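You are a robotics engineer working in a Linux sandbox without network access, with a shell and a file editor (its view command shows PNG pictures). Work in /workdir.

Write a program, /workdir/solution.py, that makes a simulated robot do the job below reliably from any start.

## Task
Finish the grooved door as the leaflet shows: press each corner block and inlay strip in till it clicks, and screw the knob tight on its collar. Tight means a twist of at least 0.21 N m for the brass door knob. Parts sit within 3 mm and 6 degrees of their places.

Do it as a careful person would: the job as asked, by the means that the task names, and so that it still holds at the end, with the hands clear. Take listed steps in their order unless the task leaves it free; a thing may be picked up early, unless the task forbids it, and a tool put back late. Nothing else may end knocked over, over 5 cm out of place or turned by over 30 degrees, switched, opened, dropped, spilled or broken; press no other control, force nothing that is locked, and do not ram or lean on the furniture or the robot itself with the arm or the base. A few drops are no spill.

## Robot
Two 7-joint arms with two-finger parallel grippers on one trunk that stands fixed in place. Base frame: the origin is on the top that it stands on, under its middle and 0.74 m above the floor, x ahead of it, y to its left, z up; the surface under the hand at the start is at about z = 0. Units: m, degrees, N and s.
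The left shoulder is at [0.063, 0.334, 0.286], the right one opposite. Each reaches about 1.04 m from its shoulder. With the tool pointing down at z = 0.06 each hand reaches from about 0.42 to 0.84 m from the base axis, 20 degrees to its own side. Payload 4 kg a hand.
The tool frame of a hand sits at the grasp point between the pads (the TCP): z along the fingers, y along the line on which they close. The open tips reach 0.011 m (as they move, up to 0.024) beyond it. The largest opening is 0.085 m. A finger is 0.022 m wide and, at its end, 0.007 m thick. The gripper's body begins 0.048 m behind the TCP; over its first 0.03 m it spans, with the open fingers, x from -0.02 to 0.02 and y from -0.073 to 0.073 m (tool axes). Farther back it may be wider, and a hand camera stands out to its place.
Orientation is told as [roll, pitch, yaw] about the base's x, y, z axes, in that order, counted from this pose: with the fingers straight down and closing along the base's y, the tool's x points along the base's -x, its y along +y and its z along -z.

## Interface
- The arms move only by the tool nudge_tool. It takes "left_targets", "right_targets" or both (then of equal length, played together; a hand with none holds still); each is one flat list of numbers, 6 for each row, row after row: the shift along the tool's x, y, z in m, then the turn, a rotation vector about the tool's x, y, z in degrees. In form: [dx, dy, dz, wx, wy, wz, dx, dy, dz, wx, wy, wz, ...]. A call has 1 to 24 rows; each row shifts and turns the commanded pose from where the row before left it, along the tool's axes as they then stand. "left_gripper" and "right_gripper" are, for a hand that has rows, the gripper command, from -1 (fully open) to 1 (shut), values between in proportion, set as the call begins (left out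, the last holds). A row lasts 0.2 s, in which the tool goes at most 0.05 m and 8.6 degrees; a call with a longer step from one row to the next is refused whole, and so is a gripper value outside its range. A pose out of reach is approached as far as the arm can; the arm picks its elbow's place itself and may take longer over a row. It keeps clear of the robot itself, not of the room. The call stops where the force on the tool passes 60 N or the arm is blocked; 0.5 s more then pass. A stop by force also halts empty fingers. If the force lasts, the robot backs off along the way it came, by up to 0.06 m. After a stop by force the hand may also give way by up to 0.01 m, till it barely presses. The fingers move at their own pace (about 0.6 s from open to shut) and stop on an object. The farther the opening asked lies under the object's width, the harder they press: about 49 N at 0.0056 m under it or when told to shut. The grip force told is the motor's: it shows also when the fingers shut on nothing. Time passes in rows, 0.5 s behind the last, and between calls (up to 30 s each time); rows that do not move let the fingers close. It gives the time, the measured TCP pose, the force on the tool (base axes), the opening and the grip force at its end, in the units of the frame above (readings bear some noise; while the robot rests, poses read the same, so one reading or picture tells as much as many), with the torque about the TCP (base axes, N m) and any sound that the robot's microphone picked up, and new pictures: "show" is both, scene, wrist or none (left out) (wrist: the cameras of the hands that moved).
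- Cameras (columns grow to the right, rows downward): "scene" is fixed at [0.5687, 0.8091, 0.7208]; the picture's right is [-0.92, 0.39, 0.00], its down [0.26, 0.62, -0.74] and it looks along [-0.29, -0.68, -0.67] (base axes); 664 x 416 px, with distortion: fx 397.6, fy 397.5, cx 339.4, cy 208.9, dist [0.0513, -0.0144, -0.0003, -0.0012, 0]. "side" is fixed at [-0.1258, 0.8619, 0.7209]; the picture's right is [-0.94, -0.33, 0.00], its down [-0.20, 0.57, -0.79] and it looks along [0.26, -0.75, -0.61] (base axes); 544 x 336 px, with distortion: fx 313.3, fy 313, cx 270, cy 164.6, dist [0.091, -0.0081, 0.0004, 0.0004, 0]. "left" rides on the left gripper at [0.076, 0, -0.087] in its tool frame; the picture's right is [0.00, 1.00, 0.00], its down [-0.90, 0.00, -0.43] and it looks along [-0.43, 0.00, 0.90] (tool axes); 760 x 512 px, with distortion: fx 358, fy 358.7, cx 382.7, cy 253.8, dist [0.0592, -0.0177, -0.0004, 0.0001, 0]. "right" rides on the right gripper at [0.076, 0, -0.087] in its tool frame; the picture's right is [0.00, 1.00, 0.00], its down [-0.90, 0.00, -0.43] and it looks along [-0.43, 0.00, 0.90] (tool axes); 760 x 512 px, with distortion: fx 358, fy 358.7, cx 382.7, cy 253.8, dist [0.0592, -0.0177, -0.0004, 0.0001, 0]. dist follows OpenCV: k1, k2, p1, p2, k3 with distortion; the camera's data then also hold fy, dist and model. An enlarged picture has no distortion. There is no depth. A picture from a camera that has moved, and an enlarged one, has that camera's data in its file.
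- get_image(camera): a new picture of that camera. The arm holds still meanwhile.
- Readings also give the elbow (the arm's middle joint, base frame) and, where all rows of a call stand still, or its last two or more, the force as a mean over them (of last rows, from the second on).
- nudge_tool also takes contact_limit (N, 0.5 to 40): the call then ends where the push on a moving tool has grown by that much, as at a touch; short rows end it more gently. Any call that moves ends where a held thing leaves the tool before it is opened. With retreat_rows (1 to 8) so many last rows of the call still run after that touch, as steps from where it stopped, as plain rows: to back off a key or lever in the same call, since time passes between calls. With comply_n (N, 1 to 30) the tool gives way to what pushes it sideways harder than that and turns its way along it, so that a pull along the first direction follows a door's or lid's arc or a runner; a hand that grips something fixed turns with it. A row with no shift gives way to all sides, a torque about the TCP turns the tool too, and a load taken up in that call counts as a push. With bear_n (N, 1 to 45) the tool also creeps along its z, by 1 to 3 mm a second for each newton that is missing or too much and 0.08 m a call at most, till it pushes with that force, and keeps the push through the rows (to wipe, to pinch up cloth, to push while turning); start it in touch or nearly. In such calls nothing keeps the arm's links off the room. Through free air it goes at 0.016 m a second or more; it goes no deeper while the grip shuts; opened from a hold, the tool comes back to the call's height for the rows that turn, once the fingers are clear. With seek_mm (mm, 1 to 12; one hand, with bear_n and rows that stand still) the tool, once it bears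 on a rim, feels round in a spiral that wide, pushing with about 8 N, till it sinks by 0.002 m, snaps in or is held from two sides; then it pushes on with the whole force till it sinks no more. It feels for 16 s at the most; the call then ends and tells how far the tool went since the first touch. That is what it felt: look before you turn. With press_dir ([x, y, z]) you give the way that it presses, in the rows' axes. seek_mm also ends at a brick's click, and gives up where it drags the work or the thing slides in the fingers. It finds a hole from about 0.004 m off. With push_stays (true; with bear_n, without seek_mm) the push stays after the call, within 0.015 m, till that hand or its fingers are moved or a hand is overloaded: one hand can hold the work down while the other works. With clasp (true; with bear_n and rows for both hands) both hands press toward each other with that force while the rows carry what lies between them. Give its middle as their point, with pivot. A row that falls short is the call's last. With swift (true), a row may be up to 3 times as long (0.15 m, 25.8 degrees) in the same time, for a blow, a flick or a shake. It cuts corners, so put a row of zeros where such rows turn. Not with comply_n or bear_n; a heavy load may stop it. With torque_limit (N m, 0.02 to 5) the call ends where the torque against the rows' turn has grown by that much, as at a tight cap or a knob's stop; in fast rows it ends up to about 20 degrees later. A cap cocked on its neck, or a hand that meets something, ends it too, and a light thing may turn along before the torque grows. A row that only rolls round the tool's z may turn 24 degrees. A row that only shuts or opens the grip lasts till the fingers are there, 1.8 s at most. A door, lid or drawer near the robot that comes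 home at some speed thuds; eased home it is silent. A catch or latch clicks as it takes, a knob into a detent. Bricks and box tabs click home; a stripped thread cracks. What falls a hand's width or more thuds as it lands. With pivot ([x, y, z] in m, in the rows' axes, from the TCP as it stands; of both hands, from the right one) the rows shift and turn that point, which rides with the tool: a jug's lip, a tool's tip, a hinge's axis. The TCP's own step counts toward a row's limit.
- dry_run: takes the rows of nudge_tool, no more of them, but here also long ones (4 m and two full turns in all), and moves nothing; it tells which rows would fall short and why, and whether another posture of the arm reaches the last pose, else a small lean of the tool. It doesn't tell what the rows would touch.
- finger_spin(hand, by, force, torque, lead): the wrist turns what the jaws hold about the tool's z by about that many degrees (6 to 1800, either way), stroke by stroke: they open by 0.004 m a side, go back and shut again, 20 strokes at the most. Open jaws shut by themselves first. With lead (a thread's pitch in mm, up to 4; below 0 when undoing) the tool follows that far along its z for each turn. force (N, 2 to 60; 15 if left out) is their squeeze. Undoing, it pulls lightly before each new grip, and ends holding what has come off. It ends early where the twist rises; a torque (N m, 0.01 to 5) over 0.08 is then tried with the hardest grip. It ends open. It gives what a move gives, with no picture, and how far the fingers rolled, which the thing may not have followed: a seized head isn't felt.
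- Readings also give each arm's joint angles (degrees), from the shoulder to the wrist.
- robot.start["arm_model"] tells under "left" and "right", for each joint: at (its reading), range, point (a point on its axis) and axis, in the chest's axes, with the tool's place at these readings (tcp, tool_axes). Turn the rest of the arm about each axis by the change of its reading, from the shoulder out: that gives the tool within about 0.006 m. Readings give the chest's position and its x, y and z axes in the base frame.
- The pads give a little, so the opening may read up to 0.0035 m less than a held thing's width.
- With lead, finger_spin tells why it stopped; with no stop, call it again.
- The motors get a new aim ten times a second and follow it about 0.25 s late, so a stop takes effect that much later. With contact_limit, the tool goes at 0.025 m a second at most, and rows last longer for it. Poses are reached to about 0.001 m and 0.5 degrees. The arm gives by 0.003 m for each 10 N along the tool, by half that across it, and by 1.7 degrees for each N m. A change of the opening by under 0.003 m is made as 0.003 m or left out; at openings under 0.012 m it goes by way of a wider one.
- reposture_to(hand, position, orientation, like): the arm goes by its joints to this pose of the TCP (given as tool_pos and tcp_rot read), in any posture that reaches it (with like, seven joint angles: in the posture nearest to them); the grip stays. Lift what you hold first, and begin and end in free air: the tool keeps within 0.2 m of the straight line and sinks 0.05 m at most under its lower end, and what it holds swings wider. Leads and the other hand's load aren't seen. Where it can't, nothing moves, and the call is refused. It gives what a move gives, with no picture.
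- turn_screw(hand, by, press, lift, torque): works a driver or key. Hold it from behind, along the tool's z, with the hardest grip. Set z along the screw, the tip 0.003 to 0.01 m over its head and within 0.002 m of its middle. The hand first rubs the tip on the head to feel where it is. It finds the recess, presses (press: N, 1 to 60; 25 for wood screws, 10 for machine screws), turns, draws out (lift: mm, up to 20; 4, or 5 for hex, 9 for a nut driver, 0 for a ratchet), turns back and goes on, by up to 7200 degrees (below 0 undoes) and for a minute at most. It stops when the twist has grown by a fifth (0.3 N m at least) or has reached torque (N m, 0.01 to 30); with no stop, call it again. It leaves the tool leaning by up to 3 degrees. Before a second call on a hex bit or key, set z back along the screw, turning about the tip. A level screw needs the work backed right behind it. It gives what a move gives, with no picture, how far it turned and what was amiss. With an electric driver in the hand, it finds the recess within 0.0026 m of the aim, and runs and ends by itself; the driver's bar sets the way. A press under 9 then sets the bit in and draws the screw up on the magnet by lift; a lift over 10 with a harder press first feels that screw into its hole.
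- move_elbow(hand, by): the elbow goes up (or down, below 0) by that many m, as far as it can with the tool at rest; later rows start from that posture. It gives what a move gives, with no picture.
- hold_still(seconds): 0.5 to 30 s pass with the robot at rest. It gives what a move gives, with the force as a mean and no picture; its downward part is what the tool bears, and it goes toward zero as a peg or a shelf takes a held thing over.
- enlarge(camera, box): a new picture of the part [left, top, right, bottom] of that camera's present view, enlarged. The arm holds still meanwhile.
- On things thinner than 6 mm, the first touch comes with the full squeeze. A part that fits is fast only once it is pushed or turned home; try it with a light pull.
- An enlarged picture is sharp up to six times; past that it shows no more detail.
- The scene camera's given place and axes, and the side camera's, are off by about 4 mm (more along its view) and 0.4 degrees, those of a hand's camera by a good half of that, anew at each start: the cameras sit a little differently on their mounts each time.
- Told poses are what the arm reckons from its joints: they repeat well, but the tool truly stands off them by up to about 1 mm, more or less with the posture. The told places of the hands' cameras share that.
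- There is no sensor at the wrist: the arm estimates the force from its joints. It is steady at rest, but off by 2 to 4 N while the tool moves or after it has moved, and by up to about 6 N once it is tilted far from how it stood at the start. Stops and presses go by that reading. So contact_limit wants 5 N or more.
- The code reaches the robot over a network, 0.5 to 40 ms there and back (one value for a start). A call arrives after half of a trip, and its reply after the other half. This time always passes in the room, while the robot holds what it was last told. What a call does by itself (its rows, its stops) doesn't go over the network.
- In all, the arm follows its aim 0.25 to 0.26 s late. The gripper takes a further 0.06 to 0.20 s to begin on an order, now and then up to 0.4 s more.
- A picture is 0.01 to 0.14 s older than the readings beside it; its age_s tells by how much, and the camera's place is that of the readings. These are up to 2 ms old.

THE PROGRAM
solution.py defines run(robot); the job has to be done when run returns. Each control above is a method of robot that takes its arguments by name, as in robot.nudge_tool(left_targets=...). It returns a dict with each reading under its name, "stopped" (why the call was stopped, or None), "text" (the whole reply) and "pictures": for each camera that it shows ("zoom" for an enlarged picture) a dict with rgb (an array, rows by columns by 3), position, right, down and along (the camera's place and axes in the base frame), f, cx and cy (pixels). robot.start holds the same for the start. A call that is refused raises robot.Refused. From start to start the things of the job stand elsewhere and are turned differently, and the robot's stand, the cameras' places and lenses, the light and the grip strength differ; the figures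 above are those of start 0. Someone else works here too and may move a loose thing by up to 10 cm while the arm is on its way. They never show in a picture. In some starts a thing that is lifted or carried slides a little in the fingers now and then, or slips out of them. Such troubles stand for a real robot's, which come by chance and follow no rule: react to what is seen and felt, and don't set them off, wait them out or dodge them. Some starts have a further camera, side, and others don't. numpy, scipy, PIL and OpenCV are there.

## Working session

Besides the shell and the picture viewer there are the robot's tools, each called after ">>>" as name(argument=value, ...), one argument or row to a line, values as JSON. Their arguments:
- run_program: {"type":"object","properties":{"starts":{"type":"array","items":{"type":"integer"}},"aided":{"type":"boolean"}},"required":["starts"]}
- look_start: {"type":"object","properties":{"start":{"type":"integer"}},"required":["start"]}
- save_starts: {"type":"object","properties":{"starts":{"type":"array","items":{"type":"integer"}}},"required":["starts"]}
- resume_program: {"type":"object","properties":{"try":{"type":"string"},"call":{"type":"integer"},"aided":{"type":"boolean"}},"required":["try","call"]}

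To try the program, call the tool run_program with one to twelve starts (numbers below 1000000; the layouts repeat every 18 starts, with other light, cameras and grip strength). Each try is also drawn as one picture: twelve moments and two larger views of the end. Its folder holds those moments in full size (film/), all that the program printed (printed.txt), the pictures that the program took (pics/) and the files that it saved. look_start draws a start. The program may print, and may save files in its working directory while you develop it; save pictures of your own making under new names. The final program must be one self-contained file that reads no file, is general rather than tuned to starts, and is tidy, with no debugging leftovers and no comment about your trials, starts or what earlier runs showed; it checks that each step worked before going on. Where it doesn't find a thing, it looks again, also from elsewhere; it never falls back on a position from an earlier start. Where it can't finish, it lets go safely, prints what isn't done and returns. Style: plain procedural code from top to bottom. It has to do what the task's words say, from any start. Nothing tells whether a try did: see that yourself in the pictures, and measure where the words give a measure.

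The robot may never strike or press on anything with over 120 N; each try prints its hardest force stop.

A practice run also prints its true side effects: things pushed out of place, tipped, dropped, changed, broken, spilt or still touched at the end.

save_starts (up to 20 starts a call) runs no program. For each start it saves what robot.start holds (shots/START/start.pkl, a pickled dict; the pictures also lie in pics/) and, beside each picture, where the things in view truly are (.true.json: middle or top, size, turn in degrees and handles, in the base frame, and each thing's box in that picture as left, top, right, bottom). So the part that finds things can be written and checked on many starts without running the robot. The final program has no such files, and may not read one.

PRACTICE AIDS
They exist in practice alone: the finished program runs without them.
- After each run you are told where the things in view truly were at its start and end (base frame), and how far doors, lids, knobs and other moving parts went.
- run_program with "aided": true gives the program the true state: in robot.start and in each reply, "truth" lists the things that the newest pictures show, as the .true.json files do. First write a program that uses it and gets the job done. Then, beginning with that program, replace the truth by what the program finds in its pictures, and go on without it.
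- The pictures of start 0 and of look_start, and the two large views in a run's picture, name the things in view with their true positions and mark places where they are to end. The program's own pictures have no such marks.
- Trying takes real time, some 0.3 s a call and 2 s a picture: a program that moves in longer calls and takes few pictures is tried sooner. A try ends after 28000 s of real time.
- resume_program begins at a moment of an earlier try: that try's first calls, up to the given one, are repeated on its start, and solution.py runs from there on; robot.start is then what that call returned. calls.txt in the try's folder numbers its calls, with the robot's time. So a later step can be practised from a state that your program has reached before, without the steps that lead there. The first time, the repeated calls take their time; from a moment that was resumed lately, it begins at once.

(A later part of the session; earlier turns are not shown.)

```bash
cd /workdir && cat dev/src/40_motion.py dev/src/50_vision.py
```

```text
# ---------------------------------------------------------------- moving

def tool_pose(hand):
    pose = shift(*S.reading[hand + "_tool_pos"])
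    pose[:3, :3] = Rotation.from_euler("xyz", S.reading[hand + "_tcp_rot"], degrees=True).as_matrix()
    return pose @ DOWN


def joints_of(hand):
    return np.array(S.reading[hand + "_joint angles"], float)


def opening_of(hand):
    return float(np.clip(S.reading[hand + "_grip_width"], 0, WIDEST))


def force_on(hand):
    return np.array(S.reading[hand + "_force"], float)


def down_for(hand):
    """Straight down, in the tool's axes."""
    return (-tool_pose(hand)[2, :3]).tolist()


def command(control, **arguments):
    """Runs one of the robot's controls, keeps its readings and counts the snaps heard."""
    try:
        S.reading = getattr(S.robot, control)(**arguments)
    except S.robot.Refused as refusal:
        raise Trouble("%s was refused: %s" % (control, refusal))
    S.snaps += sum(line.count("snap") for line in S.reading["text"].splitlines() if line.startswith("heard"))
    return S.reading


def nudge(hand, rows, **options):
    """Plays rows of steps; tells whether a stop or the arm's reach ended them."""
    for first in range(0, len(rows), 24):
        flat = [float(value) for row in rows[first:first + 24] for value in row]
        reply = command("nudge_tool", **{hand + "_targets": flat}, **options)
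        if reply["stopped"] or "out of reach" in reply["text"]:
            return True
    return False


def rows_through(hand, poses, stride=0.048):
    """Rows that take the tool from where it is through the poses, in straight lines."""
    poses = [tool_pose(hand)] + poses_through(tool_pose(hand), poses, stride)
    return [step_between(a, b) for a, b in zip(poses, poses[1:])]


def is_at(hand, pose, distance, angle):
    error = step_between(tool_pose(hand), pose)
    return norm(error[:3]) <= distance and norm(error[3:]) <= angle


def move_through(hand, poses, stride=0.048, **options):
    """Straight moves that must not be stopped."""
    if nudge(hand, rows_through(hand, poses, stride), **options):
        raise Trouble("the %s hand was stopped on its way" % hand)


def move(hand, pose, stride=0.03, **options):
    move_through(hand, [pose], stride, **options)


def move_exactly(hand, pose, distance=0.0007, angle=0.4):
    for _ in range(4):
        if is_at(hand, pose, distance, angle):
            return
        move(hand, pose)
    if not is_at(hand, pose, 0.004, 2):
        raise Trouble("the %s hand did not get to its place" % hand)


def rise(hand, height):
    """Lifts the tool straight up, also when it was pressing."""
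    goal = shift(0, 0, height) @ tool_pose(hand)
    move(hand, goal, 0.015)
    if goal[2, 3] - tool_pose(hand)[2, 3] > 0.004:
        move(hand, goal)


def has_lost_load(hand):
    return bool(S.load[hand]) and opening_of(hand) < S.load[hand].width - 0.006


def check_load(hand):
    if has_lost_load(hand):
        raise Trouble("the %s slipped out of the fingers" % S.load[hand].kind)


def back_off():
    """After a mishap: notes what the hands still hold, and draws them away from whatever they are at."""
    command("hold_still", seconds=1)
    for hand in HANDS:
        if has_lost_load(hand):
            S.load[hand], S.lost_at = None, tool_pose(hand)[:3, 3]
        elif S.load[hand]:
            S.load[hand].mishaps += 1
    for hand in sorted(HANDS, key=lambda hand: bool(S.load[hand])):
        if tool_pose(hand)[2, 3] < 0.075:
            nudge(hand, rows_through(hand, [shift(0, 0, 0.045) @ tool_pose(hand)], 0.015))
        elif not S.load[hand] and norm(tool_pose(hand)[:3, 3] - tool_pose(OTHER[hand])[:3, 3]) < 0.2:
            nudge(hand, [np.array([0, 0, -0.015, 0, 0, 0])] * 3)


def set_opening(hand, opening):
    """Opens or shuts the fingers, and waits until they rest."""
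    for _ in range(3):
        before = opening_of(hand)
        if abs(before - opening) < 0.0012:
            return
        nudge(hand, [np.zeros(6)], **{hand + "_gripper": float(np.clip(1 - 2 * opening / WIDEST, -1, 1))})
        if abs(opening_of(hand) - before) < 0.0003:
            return


def poses_along(hand, route):
    """Tool poses, a row apart, along straight lines in the joints."""
    poses = []
    for start, end in zip(route, route[1:]):
        fine = forward(hand, np.linspace(start, end, 13))[1]
        steps = np.array([step_between(a, b) for a, b in zip(fine, fine[1:])])
        count = int(np.ceil(12 * max(norm(steps[:, :3], axis=1).max() / 0.044, norm(steps[:, 3:], axis=1).max() / 7.8)))
        poses += list(forward(hand, np.linspace(start, end, max(count, 1) + 1))[1][1:])
    return poses


def take_posture(hand, joints):
    """Moves an arm by its joints, or by rows along the same way if the robot declines that."""
    pose = forward(hand, joints)[1][0]
    angles = Rotation.from_matrix((pose @ DOWN)[:3, :3]).as_euler("xyz", degrees=True)
    try:
        command("reposture_to", hand=hand, position=pose[:3, 3].tolist(), orientation=angles.tolist(), like=joints.tolist())
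    except Trouble:
        move_through(hand, poses_along(hand, [joints_of(hand), joints]))
    if S.reading["stopped"]:
        raise Trouble("the %s hand was stopped on its way" % hand)


def travel(posture):
    """Takes an arm through free air to a posture: by rows where they lead it well, else by its joints."""
    hand = posture.hand
    route = [joints_of(hand)] + plan_route(hand, posture.joints)
    poses = poses_along(hand, route)
    postures = follow(hand, route[0], poses + poses_through(poses[-1], posture.poses))
    way, work = postures[:len(poses)], postures[len(poses):]
    low, high = S.arms[hand].limits.T
    if ((postures > np.minimum(low, route[0] - 1)) & (postures < np.maximum(high, route[0] + 1))).all() \
            and np.abs(way[-1] - posture.joints).max() < 60 and passage_check(hand, posture.joints)(way) \
            and clearance(hand, work).min() > min(posture.gap, 0.02) - 0.003:
        move_through(hand, poses)
    else:
        for start, end in zip(route, route[1:]):
            for joints in joint_line(start, end, 60)[1:]:
                take_posture(hand, joints)
    move_exactly(hand, posture.poses[0], 0.004, 2)


def find_parking(hand):
    """A posture well out to the arm's own side."""
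    outwards = 1 if hand == "left" else -1
    for bearing, height in product((60, 45, 30, 15, 0, -15), (0.2, 0.34)):
        pose = shift(*S.arms[hand].points[0, :2], height) @ turn(Z, outwards * bearing) @ shift(0.3) @ turn(Z, 180) @ DOWN
        joints = inverse(hand, pose)[len(SWIVELS) // 2]
        centres, radii = spheres(hand, joints, finger_spheres(WIDEST))
        if np.isfinite(joints).all() and (distance_to(tall_things(), centres[0]) - radii).min() > 0.03:
            return SimpleNamespace(hand=hand, joints=joints, poses=[pose], gap=0.03)
    return SimpleNamespace(hand=hand, joints=joints_of(hand), poses=[tool_pose(hand)], gap=0.0)


def is_parked(hand):
    return is_at(hand, S.parking[hand].poses[0], 0.02, 10)


def park(hand):
    if not is_parked(hand):
        travel(S.parking[hand])


def go_alone(posture):
    """Takes an arm to a posture, with the other one out of its way; a posture that it misses is shunned from then on."""
    park(OTHER[posture.hand])
    S.shunned.append(posture)
    travel(posture)
    S.shunned.pop()


# ---------------------------------------------------------------- pictures and fitting shapes to them

CELL = 0.002


def make_view(picture, hand=None):
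    """A picture with its camera's pose, ready for measuring."""
    camera = np.eye(4)
    camera[:3] = np.column_stack([picture[key] for key in ("right", "down", "along", "position")])
    camera[:3, :3] = Rotation.from_matrix(camera[:3, :3]).as_matrix()
    rgb = np.asarray(picture["rgb"], np.float32)
    view = SimpleNamespace(rgb=rgb, tone=cv2.GaussianBlur(np.log(rgb + 30), (0, 0), 0.8), camera=camera, hand=hand,
                           focal=np.array([picture["f"], picture.get("fy", picture["f"])]),
                           centre=np.array([picture["cx"], picture["cy"]]) - 0.5,
                           distortion=np.array(picture.get("dist", np.zeros(5)), float))
    if hand:
        view.tool = tool_pose(hand)
        view.camera = view.tool @ S.mount[hand]
        own = arm_solids(hand)
        view.blockers = own[:2] + own[4:] + arm_solids(OTHER[hand]) + MAST
    else:
        view.blockers = arm_solids("left") + arm_solids("right") + MAST
    view.eye = view.camera[:3, 3]
    return view


def project(view, points):
    """Pixels and depths of points."""
    local = (points - view.eye) @ view.camera[:3, :3]
    depth = np.maximum(local[..., 2], 1e-3)
    x, y = np.clip(local[..., 0] / depth, -2, 2), np.clip(local[..., 1] / depth, -2, 2)
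    k1, k2, p1, p2, _ = view.distortion
    r2 = np.minimum(x * x + y * y, 2.5)
    radial = 1 + k1 * r2 + k2 * r2 * r2
    bent = np.stack([x * radial + 2 * p1 * x * y + p2 * (r2 + 2 * x * x),
                     y * radial + 2 * p2 * x * y + p1 * (r2 + 2 * y * y)], -1)
    return bent * view.focal + view.centre, depth


def in_picture(view, pixels, border=3):
    return ((pixels > border) & (pixels < np.array(view.rgb.shape[1::-1]) - 1 - border)).all(-1)


def sample(image, pixels):
    flat = pixels.reshape(len(pixels), -1, 2).astype(np.float32)
    values = cv2.remap(image, flat, None, cv2.INTER_LINEAR, borderMode=cv2.BORDER_REPLICATE)
    return values.reshape(pixels.shape[:-1] + image.shape[2:])


def visible_edges(shape, pose, view, blockers):
    """Points and directions of the shape's edges that the view can show."""
    eye = place(inv(pose), view.eye)
    sight = eye - shape.points
    front, next_front = (shape.faces * sight).sum(1) > 0, (shape.next_faces * sight).sum(1) > 0
    points = place(pose, shape.points)
    keep = np.where(shape.smooth, front != next_front, front | next_front) & in_picture(view, project(view, points)[0])
    keep[keep] = ~hidden(shape.solids, shape.points[keep], eye, -5e-5)
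    keep[keep] = ~hidden(blockers, points[keep], view.eye, 3e-4)
    return points[keep], shape.tangents[keep] @ pose[:3, :3].T


def nearby_edges(view, points, tangents, reach, count=6):
    """Searches across each model edge for edges in the picture.

    Gives the direction of the search in space, the offsets and strengths of what was found, and a pixel's size.
    """
    pixels, depth = project(view, points)
    along = project(view, points + 1e-4 * tangents)[0] - pixels
    along /= norm(along, axis=1, keepdims=True) + 1e-12
    across = along[:, ::-1] * [-1, 1]
    pixel_size = depth / view.focal[0]
    span = int(np.clip(reach / np.median(pixel_size), 4, 70))
    grid = (pixels[:, None, None] + np.arange(-span, span + 1)[:, None, None] * across[:, None, None]
            + np.array([-3, -1.5, 0, 1.5, 3])[:, None] * along[:, None, None])
    tones = sample(view.tone, grid)
    profile = tones.mean(2)
    slope = norm(profile[:, 2:] - profile[:, :-2], axis=-1) / 2
    slant = norm(tones[:, 1:-1, -1] - tones[:, 1:-1, 0], axis=-1) / 6
    before, peak, after = slope[:, :-2], slope[:, 1:-1], slope[:, 2:]
    sharpness = np.where((peak > before) & (peak >= after), np.maximum(peak - slant[:, 1:-1], 0), 0)
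    offsets = np.arange(2 - span, span - 1) + np.clip((before - after) / (2 * (before - 2 * peak + after) - 1e-9), -1, 1)
    best = np.argsort(-sharpness, 1)[:, :count]
    pad = ((0, 0), (0, count - best.shape[1]))
    sharpness = np.pad(np.take_along_axis(sharpness, best, 1), pad)
    offsets = np.pad(np.take_along_axis(offsets, best, 1), pad) * pixel_size[:, None]
    slope_of_ray = (((pixels - view.centre) / view.focal) * across).sum(1)
    direction = np.c_[across, -slope_of_ray] @ view.camera[:3, :3].T
    return direction, offsets, sharpness ** 2 / (sharpness ** 2 + 0.018 ** 2), pixel_size


def fit(shape, pose, views, spread, blurs, axes=None, blockers=()):
    """Moves a shape until its edges lie on edges in the views.

    spread holds the first guess's uncertainty in shifts along and turns about the axes; blurs are the stages'
    tolerances, from coarse to fine. The result tells the pose, which share of the visible edges was found, and a
    score that grows with what was found and falls with what was missed.
    """
    axes = np.eye(3) if axes is None else axes[:3, :3]
    spread = np.maximum(np.r_[spread[:3], np.radians(spread[3:])], 1e-7)
    total = np.zeros(6)
    random = np.random.default_rng(0)
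    for blur in blurs:
        middle = place(pose, shape.middle)
        found = []
        for view in views:
            points, tangents = visible_edges(shape, pose, view, view.blockers + list(blockers))
            if len(points):
                direction, *rest = nearby_edges(view, points, tangents, 5 * blur)
                found.append((np.c_[direction @ axes, np.cross(points - middle, direction) @ axes], *rest))
        if sum(len(each[0]) for each in found) < 8:
            return SimpleNamespace(pose=pose, share=0.0, score=0.0, count=0)
        lever, offsets, strength, pixel_size = (np.concatenate(each) for each in zip(*found))
        width = np.maximum(blur, 0.7 * pixel_size)[:, None]

        def closeness(expected):
            return strength * np.exp(-0.5 * ((offsets - expected[..., None]) / width) ** 2)

        trials = random.normal(size=(150, 6)) * np.minimum(spread, 2 * blur / (np.abs(lever).max(0) + 1e-9))
        trials[0] = 0
        merit = closeness(trials @ lever.T).max(-1).sum(1) - (((trials + total) / spread) ** 2).sum(1)
        step = trials[merit.argmax()]
        for _ in range(5):
            weights = closeness(lever @ step) ** 2
            aim = (weights * offsets).sum(1) / (weights.sum(1) + 1e-9)
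            trust = np.sqrt(weights.max(1)) / width[:, 0] ** 2
            step = np.linalg.solve(lever.T @ (lever * trust[:, None]) + np.diag(2 / spread ** 2),
                                   lever.T @ (trust * aim) - 2 * total / spread ** 2)
        total += step
        pose = shift(*(middle + axes @ step[:3])) @ turn(axes @ np.degrees(step[3:]), 1.0) @ shift(*-middle) @ pose
    support = closeness(lever @ step).max(-1)
    return SimpleNamespace(pose=pose, share=support.mean(), score=(support - 0.3).sum(), count=len(support))


def best_fit(shape, guesses, *arguments):
    return max((fit(shape, guess, *arguments) for guess in guesses), key=lambda result: result.score)


def slope_map(views, area, height, colour):
    """Which way a colour grows across a level area, as the views show it together; views from above count most."""
    xs, ys = (np.arange(low, high, CELL) for low, high in area)
    points = np.stack(np.broadcast_arrays(xs[None], ys[:, None], height), -1)
    coarse = points[::4, ::4]
    slopes, weights = np.zeros((len(ys), len(xs), 2), np.float32), np.full((len(ys), len(xs), 1), 0.002, np.float32)
    for view in views:
        valid = in_picture(view, project(view, coarse)[0], 6)
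        valid[valid] = ~hidden(view.blockers + S.leaflet, coarse[valid], view.eye, 0.002)
        if valid.any():
            steepness = (view.eye[2] - height) / norm(view.eye - coarse, axis=-1)
            weight = (cv2.erode(valid.astype(np.uint8), np.ones((2, 2))) * steepness ** 8).repeat(4, 0).repeat(4, 1)
            plan = cv2.GaussianBlur(sample(view.tone @ np.float32(colour), project(view, points)[0]), (0, 0), 0.9)
            slope = np.stack(np.gradient(plan)[::-1], -1)
            weight = weight[:len(ys), :len(xs), None]
            slopes += weight * slope / np.sqrt((slope ** 2).sum(-1, keepdims=True) + 0.03 ** 2)
            weights += weight
    return slopes / weights


def match_outline(views, area, height, colour, size, yaws, count=1):
    """The places in an area where a rectangle (two sizes) or a disc (one) stands out by its colour, the best first."""
    if len(size) == 1:
        sides = [(normal, [normal * size[0] / 2]) for normal in lathe((0, 1), sides=16)]
    else:
        sides = [(sign * normal, (sign * normal / 2 + np.outer(np.linspace(-0.4, 0.4, samples), along)) * [*size, 0])
                 for sign in (-1, 1) for normal, along, samples in
                 ((X, Y, 3 + int(size[1] / 0.015)), (Y, X, 3 + int(size[0] / 0.015)))]
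    slopes = slope_map(views, area, height, colour)
    rows, columns = slopes.shape[:2]
    reach = int(norm(size) / 2 / CELL) + 2
    slope_x, slope_y = (np.pad(slopes[..., k], reach) for k in (0, 1))
    best, best_yaw = np.full((rows, columns), -1, np.float32), np.zeros((rows, columns))
    for yaw in yaws:
        response, turned = np.zeros_like(best), turn(Z, yaw)
        for normal, points in sides:
            inwards = -place(turned, normal) / len(points) / len(sides)
            rise = cv2.addWeighted(slope_x, inwards[0], slope_y, inwards[1], 0)
            for column, row, _ in np.round(place(turned, points) / CELL).astype(int) + reach:
                response += rise[row:row + rows, column:column + columns]
        best_yaw[response > best] = yaw
        best = np.maximum(best, response)
    matches = []
    for _ in range(count):
        row, column = np.unravel_index(best.argmax(), best.shape)
        pose = shift(area[0][0] + column * CELL, area[1][0] + row * CELL) @ turn(Z, best_yaw[row, column])
        matches.append(SimpleNamespace(pose=pose, height=height, response=float(best[row, column])))
        ends = place(pose, np.outer([-0.5, 0.5], X) * (size[0] - size[-1]))[:, :2] - [area[0][0], area[1][0]]
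        cv2.line(best, *np.round(ends / CELL).astype(int).tolist(), -1.0, int(1.3 * size[-1] / CELL))
    return matches
```

```bash
cd /workdir && cat dev/src/52_finding.py dev/src/55_looking.py
```

```text
# ---------------------------------------------------------------- finding things in pictures

# Mixes of the red, green and blue tones that make a material stand out.
BRASS, SILVER, STEEL, BLUISH = (0.9, 0.5, -1), (-0.3, 0, 1.2), (-1.2, 0, 0.2), (-3, 0, 3)
DARK, LAMINATE = (-0.3, -0.4, -0.3), (1.5, -1.5, 0)

# How the parts look from above: the kind, a bonus for outlines that little else shares, the height of the outline
# on the table, its colour, size and turns.
OUTLINES = [("block", 0, 0.012, BRASS, (0.025, 0.025), np.arange(0, 90, 10)),
            ("block", -0.1, 0.014, BRASS, (0.021,), [0]),
            ("knob", 0, 0.022, BRASS, (0.031,), [0]),
            ("collar", 0, 0.006, STEEL, (0.035,), [0]),
            ("collar", 0, 0.007, BLUISH, (0.035,), [0]),
            ("long strip", 0.094, 0.011, SILVER, (0.215, 0.014), np.arange(0, 180, 2.5)),
            ("short strip", 0, 0.011, SILVER, (0.111, 0.014), np.arange(0, 180, 4)),
            ("brass strip", 0.035, 0.011, BRASS, (0.150, 0.014), np.arange(0, 180, 3))]

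# How well an outline has to match to be worth a close look, to be taken for a part, and to leave no doubt.
FAINT, LIKELY, SURE = 0.45, 0.68, 0.8


def tipped(degrees, directions):
    return [turn(Z, direction) @ turn(X, degrees) for direction in directions]


# The ways in which a part can lie: flat on the ground, the usual ways first, and last propped on something.
FINE, COARSE = np.arange(0, 360, 22.5), np.arange(0, 360, 45)
STRIP_RESTS = [[turn(X, roll) for roll in rolls] for rolls in ((0, 90, -90, 180), (62, -62), (30, -30, 60, -60, 90, -90, 135, -135, 180))]
RESTS = {"block": [[np.eye(4), turn(X, 180)] + tipped(37, COARSE[::2]),
                   tipped(0, FINE[1:4]) + tipped(180, FINE[1:4]) + tipped(37, FINE) + tipped(90, FINE),
                   tipped(20, COARSE) + tipped(65, COARSE) + tipped(135, FINE) + tipped(160, COARSE)
                   + [pose @ turn(Z, 45) for pose in tipped(30, COARSE) + tipped(150, COARSE)]],
         "knob": [[np.eye(4), turn(X, 180)], tipped(90, FINE), tipped(30, COARSE) + tipped(65, FINE) + tipped(130, COARSE)],
         "collar": [[np.eye(4)], tipped(25, COARSE) + tipped(50, COARSE) + tipped(85, COARSE)],
         **{kind: STRIP_RESTS for kind in STRIP_LENGTH}}


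def middle_of(part):
    return place(part.pose, SHAPES[part.kind].middle)


def spine_of(part):
    """Points along the middle of a part."""
    along = np.outer(np.linspace(-0.5, 0.5, 21), X) * STRIP_LENGTH.get(part.kind, 0)
    return place(part.pose, SHAPES[part.kind].middle + along)


def overlap(part, other):
    return min(distance_to(solids_of([a]), spine_of(b)[1:-1]).min() for a, b in ((part, other), (other, part))) < 0.002


def still_needed(kind):
    return sum(each == kind for each, _ in SEATS[S.done:])


def ground_under(points, more=()):
    """The heights of the table, the boards, the door, its cleats or more solids at some places."""
    places, heights = np.atleast_2d(points)[:, :2], 0.0
    for planes in moved(S.door, [DOOR_SLAB] + CLEATS) + board_solids() + list(more):
        upward = planes[planes[:, 2] > 0.1]
        top = (-(places @ upward[:, :2].T + upward[:, 3]) / upward[:, 2]).min(1)
        heights = np.maximum(heights, top * (distance_to([planes], np.c_[places, top]) < 1e-6))
    return heights


def bridge(kind, middle, yaw):
    """The height under the middle and the pitch of a strip that lies across the highest things on both sides of it."""
    along, fixed = np.linspace(0.05, 0.5, 20) * STRIP_LENGTH[kind], solids_of(seated_parts()) + moved(S.door, [STUD])
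    behind, ahead = (ground_under(middle + side * np.outer(along, turn(Z, yaw)[:3, 0]), fixed) for side in (-1, 1))
    slopes = (ahead - behind[:, None]) / (along + along[:, None])
    heights = ahead - slopes * along
    return heights.max(), -np.degrees(np.arctan(slopes.flat[heights.argmax()]))


def resting_poses(kind, seen, yaw, rests, eye, propped=False):
    """Poses in which a part would lie on the ground, or stand in a slot, and show at the point seen from the eye."""
    shape, poses = SHAPES[kind], []
    ground, pitch = bridge(kind, seen, yaw) if propped and kind in STRIP_LENGTH else (ground_under(seen)[0], 0)
    for rest in rests:
        axes, heights = turn(Z, yaw) @ turn(Y, pitch) @ rest, place(rest, shape.corners)[:, 2]
        feet = [ground]
        if ground > 0 and rest[2, 2] > 0.99 and kind not in ("knob", "collar"):
            feet = [ground - TENON] + feet * (kind == "block")
        for foot in feet:
            spot = seen + (eye - seen) * (foot + 0.75 * np.ptp(heights) - seen[2]) / (eye[2] - seen[2])
            poses.append(shift(*(spot - place(axes, shape.middle))[:2], foot - heights.min()) @ axes)
    return poses


def find_parts(views, area):
    """Roughly where the views show loose parts in an area, and hunches of where else some might lie.

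    Places at which a close look found nothing count for less.
    """
    candidates = []
    for (kind, bonus, height, colour, size, yaws), lift in product(OUTLINES, (0, 0.012)):
        for match in match_outline(views, area, height + lift, colour, size, yaws, 7) if still_needed(kind) else ():
            seen, yaw = match.pose[:3, 3] + (height + lift) * Z, heading(match.pose[:3, 0])
            eye = min((view.eye for view in views), key=lambda eye: norm(eye - seen))
            pose = resting_poses(kind, seen, yaw, [np.eye(4)], eye)[0]
            merit = match.response + bonus - 0.04 * (lift > 0 and ground_under(seen)[0] == 0)
            part = SimpleNamespace(kind=kind, pose=pose, seen=seen, yaw=yaw, merit=merit, failures=0)
            part.merit -= 0.15 * sum(other.kind == kind and overlap(part, other) for other in S.not_there)
            candidates.append(part)
    parts, hunches = [], []
    for part in sorted(candidates, key=lambda part: -part.merit):
        rivals = [other for other in hunches if other.kind == part.kind]
        if part.merit > FAINT and not any(overlap(part, other) for other in parts + seated_parts() + rivals):
            if part.merit > LIKELY and sum(other.kind == part.kind for other in parts) < still_needed(part.kind):
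                parts.append(part)
            elif len(rivals) < 3:
                hunches.append(part)
    return parts, hunches


def recognise(kind, part, views):
    """Fits a kind of part to close views of a roughly known one, trying the ways in which it can lie."""
    blockers = moved(S.door, [DOOR_SLAB]) + board_solids() + S.leaflet
    best = None
    for rests in RESTS[kind]:
        propped = rests is RESTS[kind][-1]
        raised = [0.003 * len(views), 12, 12] if propped else [0.0003, 1.2, 1.2]
        result = best_fit(SHAPES[kind], resting_poses(kind, part.seen, part.yaw, rests, views[0].eye, propped), views,
                          [0.006, 0.004, *raised, 3 if kind in STRIP_LENGTH else 12],
                          [0.002, 0.001, 0.0005, 0.0005 if views[1:] else 0.00025], turn(Z, part.yaw), blockers)
        if not best or (result.score > best.score + 6 and result.share > best.share + 0.1 * propped):
            best, result.kind, result.propped = result, kind, propped
        if best.share > 0.7:
            break
    return best


def table_area():
    corners = place(S.door, box(TABLE_X, TABLE_Y, [0]))
    return np.column_stack([corners.min(0) + 0.01, corners.max(0) - 0.01])[:2]


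def find_boards(views):
    """The two boards, one beyond each end of the door."""
    xs, (low, high) = table_area()
    found = {}
    for (kind, shape), (end, ys) in product(BOARDS.items(), enumerate([(low, S.door[1, 3] - 0.19), (S.door[1, 3] + 0.19, high)])):
        match, = match_outline(views, (xs, ys), BOARD_TOP, DARK, np.ptp(shape.corners, axis=0)[:2],
                               heading(S.door[:3, 0]) + np.arange(-16, 17, 2))
        nearest = sorted(views, key=lambda view: norm(view.eye - match.pose[:3, 3]))[:4]
        best = match
        for offsets in (np.outer(np.arange(-0.024, 0.025, 0.008), Y), np.outer(np.arange(-0.008, 0.009, 0.004), X)):
            best = best_fit(shape, [best.pose @ shift(*offset) for offset in offsets], nearest,
                            [0.004, 0.004, 0, 0, 0, 1.5], [0.0015, 0.0007])
        found[kind, end] = best
        found[kind, end].kind = kind
    pairs = [[found[kind, end] for kind, end in zip(BOARDS, ends)] for ends in ((0, 1), (1, 0))]
    return [board for board in max(pairs, key=lambda pair: pair[0].share + pair[1].share) if board.share > 0.3]


def find_door(views):
    """The door's pose, or None."""
    match, = match_outline(views, ((-0.1, 0.75), (-0.65, 0.65)), DOOR_TOP, LAMINATE, (0.216, 0.38), np.arange(-30, 31, 2))
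    result = fit(DOOR, match.pose, views, [0.006, 0.006, 0, 0, 0, 2], [0.003, 0.002, 0.001])
    return result.pose if match.response > 0.22 and match.response + result.share > 0.7 else None


def find_leaflet(views, guess=None):
    """The leaflet's pose, close to a guess or anywhere behind the door, found by its white margin; or None."""
    guess, (depth, width, angle) = (S.door @ shift(0.195), (0.085, 0.2, 12)) if guess is None else (guess, (0.025, 0.035, 2))
    poses = [guess @ turn(Z, yaw) for yaw in range(-angle, angle + 1, 2)]
    places = box(np.arange(-depth, depth, 0.005), np.arange(-width, width, 0.008), [0]) @ guess[:3, :3].T
    rim = LEAFLET.points[::4]
    inwards = np.cross(LEAFLET.tangents[::4], np.cross(*np.diff(LEAFLET_FACE[:3], axis=0)))
    inwards *= 0.005 / norm(inwards, axis=1, keepdims=True)
    merit = np.zeros((len(poses), len(places))) - 0.3 * norm(places, axis=1)
    for view, (index, pose) in product(views, enumerate(poses)):
        inner, outer = (project(view, place(pose, rim + side * inwards) + places[:, None])[0] for side in (1, -1))
        contrast = (sample(view.tone, inner) - sample(view.tone, outer)).min(-1)
        merit[index] += (np.tanh(np.maximum(contrast, 0) / 0.3) * in_picture(view, inner) * in_picture(view, outer)).mean(1)
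    index, spot = np.unravel_index(merit.argmax(), merit.shape)
    result = fit(LEAFLET, shift(*places[spot]) @ poses[index], views, [0.004, 0.006, 0, 0, 0, 1.5], [0.002, 0.001])
    sides = fit(LEAFLET_SIDES, result.pose, views, [0] * 6, [0.001])
    return result.pose if result.share > 0.3 and sides.share * sides.count > 10 else None
# ---------------------------------------------------------------- looking

def lens_at(hand, pose):
    """What a hand's camera would see with the tool at a pose."""
    camera = pose @ S.mount[hand]
    return SimpleNamespace(**{**vars(S.lens[hand]), "camera": camera, "eye": camera[:3, 3]})


def look(hand, points=None, margin=0.015):
    """A picture from a hand's camera; enlarged round the points if any are given."""
    if points is not None:
        lens = lens_at(hand, tool_pose(hand))
        pixels, depth = project(lens, points)
        size = np.array(lens.rgb.shape[1::-1], float)
        border = margin * lens.focal[0] / np.median(depth)
        low, high = np.clip(pixels.min(0) - border, 0, size), np.clip(pixels.max(0) + border, 0, size)
        half = size / 2 * max(((high - low) / size).max(), 0.2)
        if half[0] < 0.4 * size[0]:
            middle = np.clip((low + high) / 2, half, size - half)
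            corners = [int(value) for value in np.r_[middle - half, middle + half]]
            return make_view(S.robot.enlarge(camera=hand, box=corners)["pictures"]["zoom"], hand)
    return make_view(S.robot.get_image(camera=hand)["pictures"][hand], hand)


def corners_of(part):
    return place(part.pose, SHAPES[part.kind].corners)


def calibrate_camera(hand):
    """Finds where the camera really sits on the hand from how it sees the open fingers."""
    a, tip = opening_of(hand) / 2, tip_depth(opening_of(hand))
    outline = [(side * x, z) for side in (-1, 1) for x, z in ((0.0109, tip - 0.0372), (0.0109, tip - 0.0021), (0.0088, tip))]
    pads = make_shape(*[np.array([(x, side * y, z) for x, z in outline for y in ys])
                        for side in (-1, 1) for ys in ((a, a + 0.0015), (a + 0.0015, a + 0.0066))])
    view = look(hand)
    view.blockers = []
    result = best_fit(pads, [view.tool @ shift(0, 0, z) for z in (-0.004, 0, 0.004)], [view],
                      [0.003] * 3 + [0.01] * 3, [0.002, 0.001, 5e-4, 2e-4, 1e-4], view.tool)
    if result.share > 0.45:
        S.mount[hand] = inv(result.pose) @ view.camera


def camera_pose(hand, eye, yaw, pitch):
    """The tool pose that puts the camera at the eye; the pitch tips the camera's view back towards straight down."""
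    axes = turn(Z, yaw) @ turn(Y, pitch) @ DOWN
    return shift(*(eye - place(axes, S.mount[hand][:3, 3]))) @ axes


def reach_cost(hand, point):
    """Prefers the nearer arm, and the one that is at work already."""
    return 2 * norm((point - S.arms[hand].points[0])[:2]) + 0.3 * (not is_parked(OTHER[hand]))


def plan_look(target, distance, yaws):
    """The posture in which an empty hand's camera best sees the target from that far, turned to one of the yaws; or None."""
    choices = []
    for hand, (rank, yaw), (slant, pitch) in product(HANDS, enumerate(yaws), ((20, 0), (15, 20), (35, 0), (0, 15), (45, -15))):
        eye = target + place(turn(Z, yaw) @ turn(Y, -slant), [0, 0, distance])
        if S.load[hand] or hidden(S.leaflet + MAST + trunks(), target[None] + 0.01 * Z, eye, 0.005)[0]:
            continue
        posture = best_posture(hand, [camera_pose(hand, eye, yaw, pitch)], finger_spheres(WIDEST), TRAVEL_FLOOR)
        if posture:
            posture.cost += 0.15 * (rank // 2) + 0.02 * abs(slant - 20) + reach_cost(hand, target)
            choices.append(posture)
    return cheapest(choices)


def take_view(posture):
    """Takes a camera to its post, with the fingers out of its sight; tells whose it is."""
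    go_alone(posture)
    set_opening(posture.hand, WIDEST)
    return posture.hand


def look_at(target, distance, yaws):
    """Brings a camera to the target, or as near as there is room; tells whose it is."""
    posture = next(filter(None, (plan_look(target, distance + more, yaws) for more in (0, 0.07, 0.14, 0.21))), None)
    if not posture:
        raise Trouble("no camera can get a view of the place")
    return take_view(posture)


def table_cells():
    xs, ys = (np.arange(low + 0.04, high - 0.03, 0.025) for low, high in (TABLE_X, TABLE_Y))
    cells = place(S.door, box(xs, ys, [0.01]))
    return cells[distance_to(S.leaflet + MAST + trunks(), cells) > 0.015]


def cells_seen(lens, cells, blockers):
    seen = in_picture(lens, project(lens, cells)[0], 25) & (norm(cells - lens.eye, axis=1) < 1.3 * lens.eye[2])
    seen[seen] = ~hidden(blockers + S.leaflet, cells[seen], lens.eye, 0.005)
    return seen


def look_over(cells, weights, height):
    """Pictures from above that together show the cells, as far as their weights make it worth while."""
    fingers = [solid(piece) for piece in finger_pieces(WIDEST)]
    choices = []
    for _ in range(200):
        eye = cells[S.random.choice(len(cells), p=weights / weights.sum())] + [*S.random.normal(0, 0.04, 2), height]
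        hand = "left" if eye[1] + S.random.normal(0, 0.04) > S.door[1, 3] / 2 else "right"
        pose = camera_pose(hand, eye, S.random.uniform(0, 360), S.random.choice([5, 15]))
        posture = best_posture(hand, [pose], finger_spheres(WIDEST), TRAVEL_FLOOR)
        if posture and posture.cost < 2.5 and not S.load[hand]:
            posture.seen = cells_seen(lens_at(hand, pose), cells, moved(pose, fingers) + MAST + trunks())
            choices.append(posture)
    plan, wanted = [], weights.copy()
    while choices and len(plan) < 12:
        posture = max(choices, key=lambda choice: wanted @ choice.seen / (4 + choice.cost))
        if wanted @ posture.seen < 0.015 * weights.sum():
            break
        plan.append(posture)
        wanted[posture.seen] *= 0.05
    views = []
    for posture in sorted(plan, key=lambda posture: (is_parked(posture.hand), posture.hand, posture.joints[6])):
        try:
            if S.mount[take_view(posture)] is CAMERA_MOUNT:
                calibrate_camera(posture.hand)
            views.append(look(posture.hand))
        except Trouble:
            back_off()
    return views


def locate_door():
    """Finds the door in pictures of all cameras, if need be from higher up; gives the views used."""
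    views = []
    for attempt in range(4):
        if attempt:
            hand = HANDS[attempt % 2]
            move(hand, shift(-0.06, 0, max(0.0, 0.4 - tool_pose(hand)[2, 3])) @ tool_pose(hand))
        views += [look(name) if name in HANDS else make_view(S.robot.get_image(camera=name)["pictures"][name])
                  for name in S.robot.start["pictures"]]
        S.door = find_door(views)
        if S.door is not None:
            return views
    raise Trouble("the door was not found")


def locate_leaflet(views, margin):
    """Finds the leaflet, or finds it better, and notes the room that it takes; tells whether the views show it."""
    pose = find_leaflet(views, S.leaflet_pose)
    if pose is not None:
        S.leaflet_pose, S.leaflet = pose, moved(pose, [LEAFLET_BODY - [0, 0, 0, margin]])
    return pose is not None


def survey():
    """Looks over the table until the leaflet, the boards and all parts that are still needed are found."""
    views = []
    for attempt in range(3):
        cells = table_cells()
        weights = 0.1 ** (sum(cells_seen(view, cells, view.blockers).astype(float) for view in views) + np.zeros(len(cells)))
        if S.leaflet_pose is not None:
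            weights[cdist(cells, place(S.leaflet_pose, LEAFLET_FACE[:2])).min(1) < 0.08] *= 8
        views += look_over(cells, weights, 0.4 - 0.05 * attempt)
        if not views:
            continue
        S.door = fit(DOOR, S.door, views, [0.008, 0.008, 0, 0, 0, 1.5], [0.004, 0.002, 0.001]).pose
        has_leaflet = locate_leaflet(views, 0.001)
        S.boards = find_boards(views)
        S.loose, S.hunches = find_parts(views, table_area())
        if has_leaflet and len(S.boards) == len(BOARDS) and len(S.loose) + S.done == len(SEATS):
            return


def search_near(point):
    """Looks anew at the loose parts round a place."""
    cells = table_cells()
    cells = cells[norm((cells - point)[:, :2], axis=1) < 0.16]
    views = look_over(cells, np.ones(len(cells)), 0.33) if len(cells) else []
    if views:
        table = table_area()
        found, S.hunches = find_parts(views, np.clip(point[:2, None] + [-0.26, 0.26], table[:, :1], table[:, 1:]))
        kept = [part for part in S.loose if norm((middle_of(part) - point)[:2]) > 0.14
                and not any(overlap(part, other) for other in found)]
        S.loose = found + kept
        S.hunches = [part for part in S.hunches if not any(overlap(part, other) for other in kept)]


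def examine(part):
    """Takes a close look at a roughly known part; tells whether it is there, and then notes just how it lies.

    A part that is propped up, or has given trouble before, is looked at from the other side as well.
    """
    def identify(views):
        kinds = ("block", "knob") if part.kind in ("block", "knob") else (part.kind,)
        return max((recognise(kind, part, views) for kind in kinds), key=lambda result: result.score)

    turns = (90, 270, 60, 240, 120, 300, 30, 210, 150, 330, 0, 180) if part.kind in STRIP_LENGTH else range(0, 360, 45)
    view = look(look_at(middle_of(part), 0.21, part.yaw + np.array(turns)), corners_of(part), 0.025)
    found = identify([view])
    if found.share > 0.35 and (found.propped or part.failures > 1):
        part.seen = middle_of(found)
        opposite = plan_look(part.seen, 0.21, heading(view.tool[:3, 0]) + np.array([0, 20, -20, 45, -45, 90, -90]))
        if opposite:
            both = identify([view, look(take_view(opposite), corners_of(found), 0.025)])
            found = both if both.share > 0.5 else found
    if found.share < 0.5 or any(overlap(found, other) for other in seated_parts()):
        return False
    part.kind, part.pose, part.propped = found.kind, found.pose, found.propped
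    part.view, part.seen, part.merit = view, middle_of(found), 1.0
    return True


def find(kind, near):
    """The loose part of a kind that lies nearest to a place, closely examined."""
    surveyed = False
    for _ in range(12):
        if S.lost_at is not None:
            point, S.lost_at = S.lost_at, None
            search_near(point)
        known = sorted((part for part in S.loose if part.kind == kind), key=lambda part: norm(middle_of(part) - near) + part.failures)
        part = next(iter(known + [part for part in S.hunches if part.kind == kind]), None)
        if part is None and surveyed:
            break
        if part is None:
            survey()
            surveyed = True
            continue
        part.failures += 1
        is_there = examine(part)
        S.loose, S.hunches = ([other for other in parts if other is not part] for parts in (S.loose, S.hunches))
        if is_there:
            S.loose = [part] + [other for other in S.loose if norm(middle_of(other) - middle_of(part)) > 0.008]
            if part.kind == kind:
                return part
        else:
            S.not_there.append(part)
            S.lost_at = middle_of(part) if part.merit > SURE else None
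    raise Trouble("no %s was found" % kind)
```

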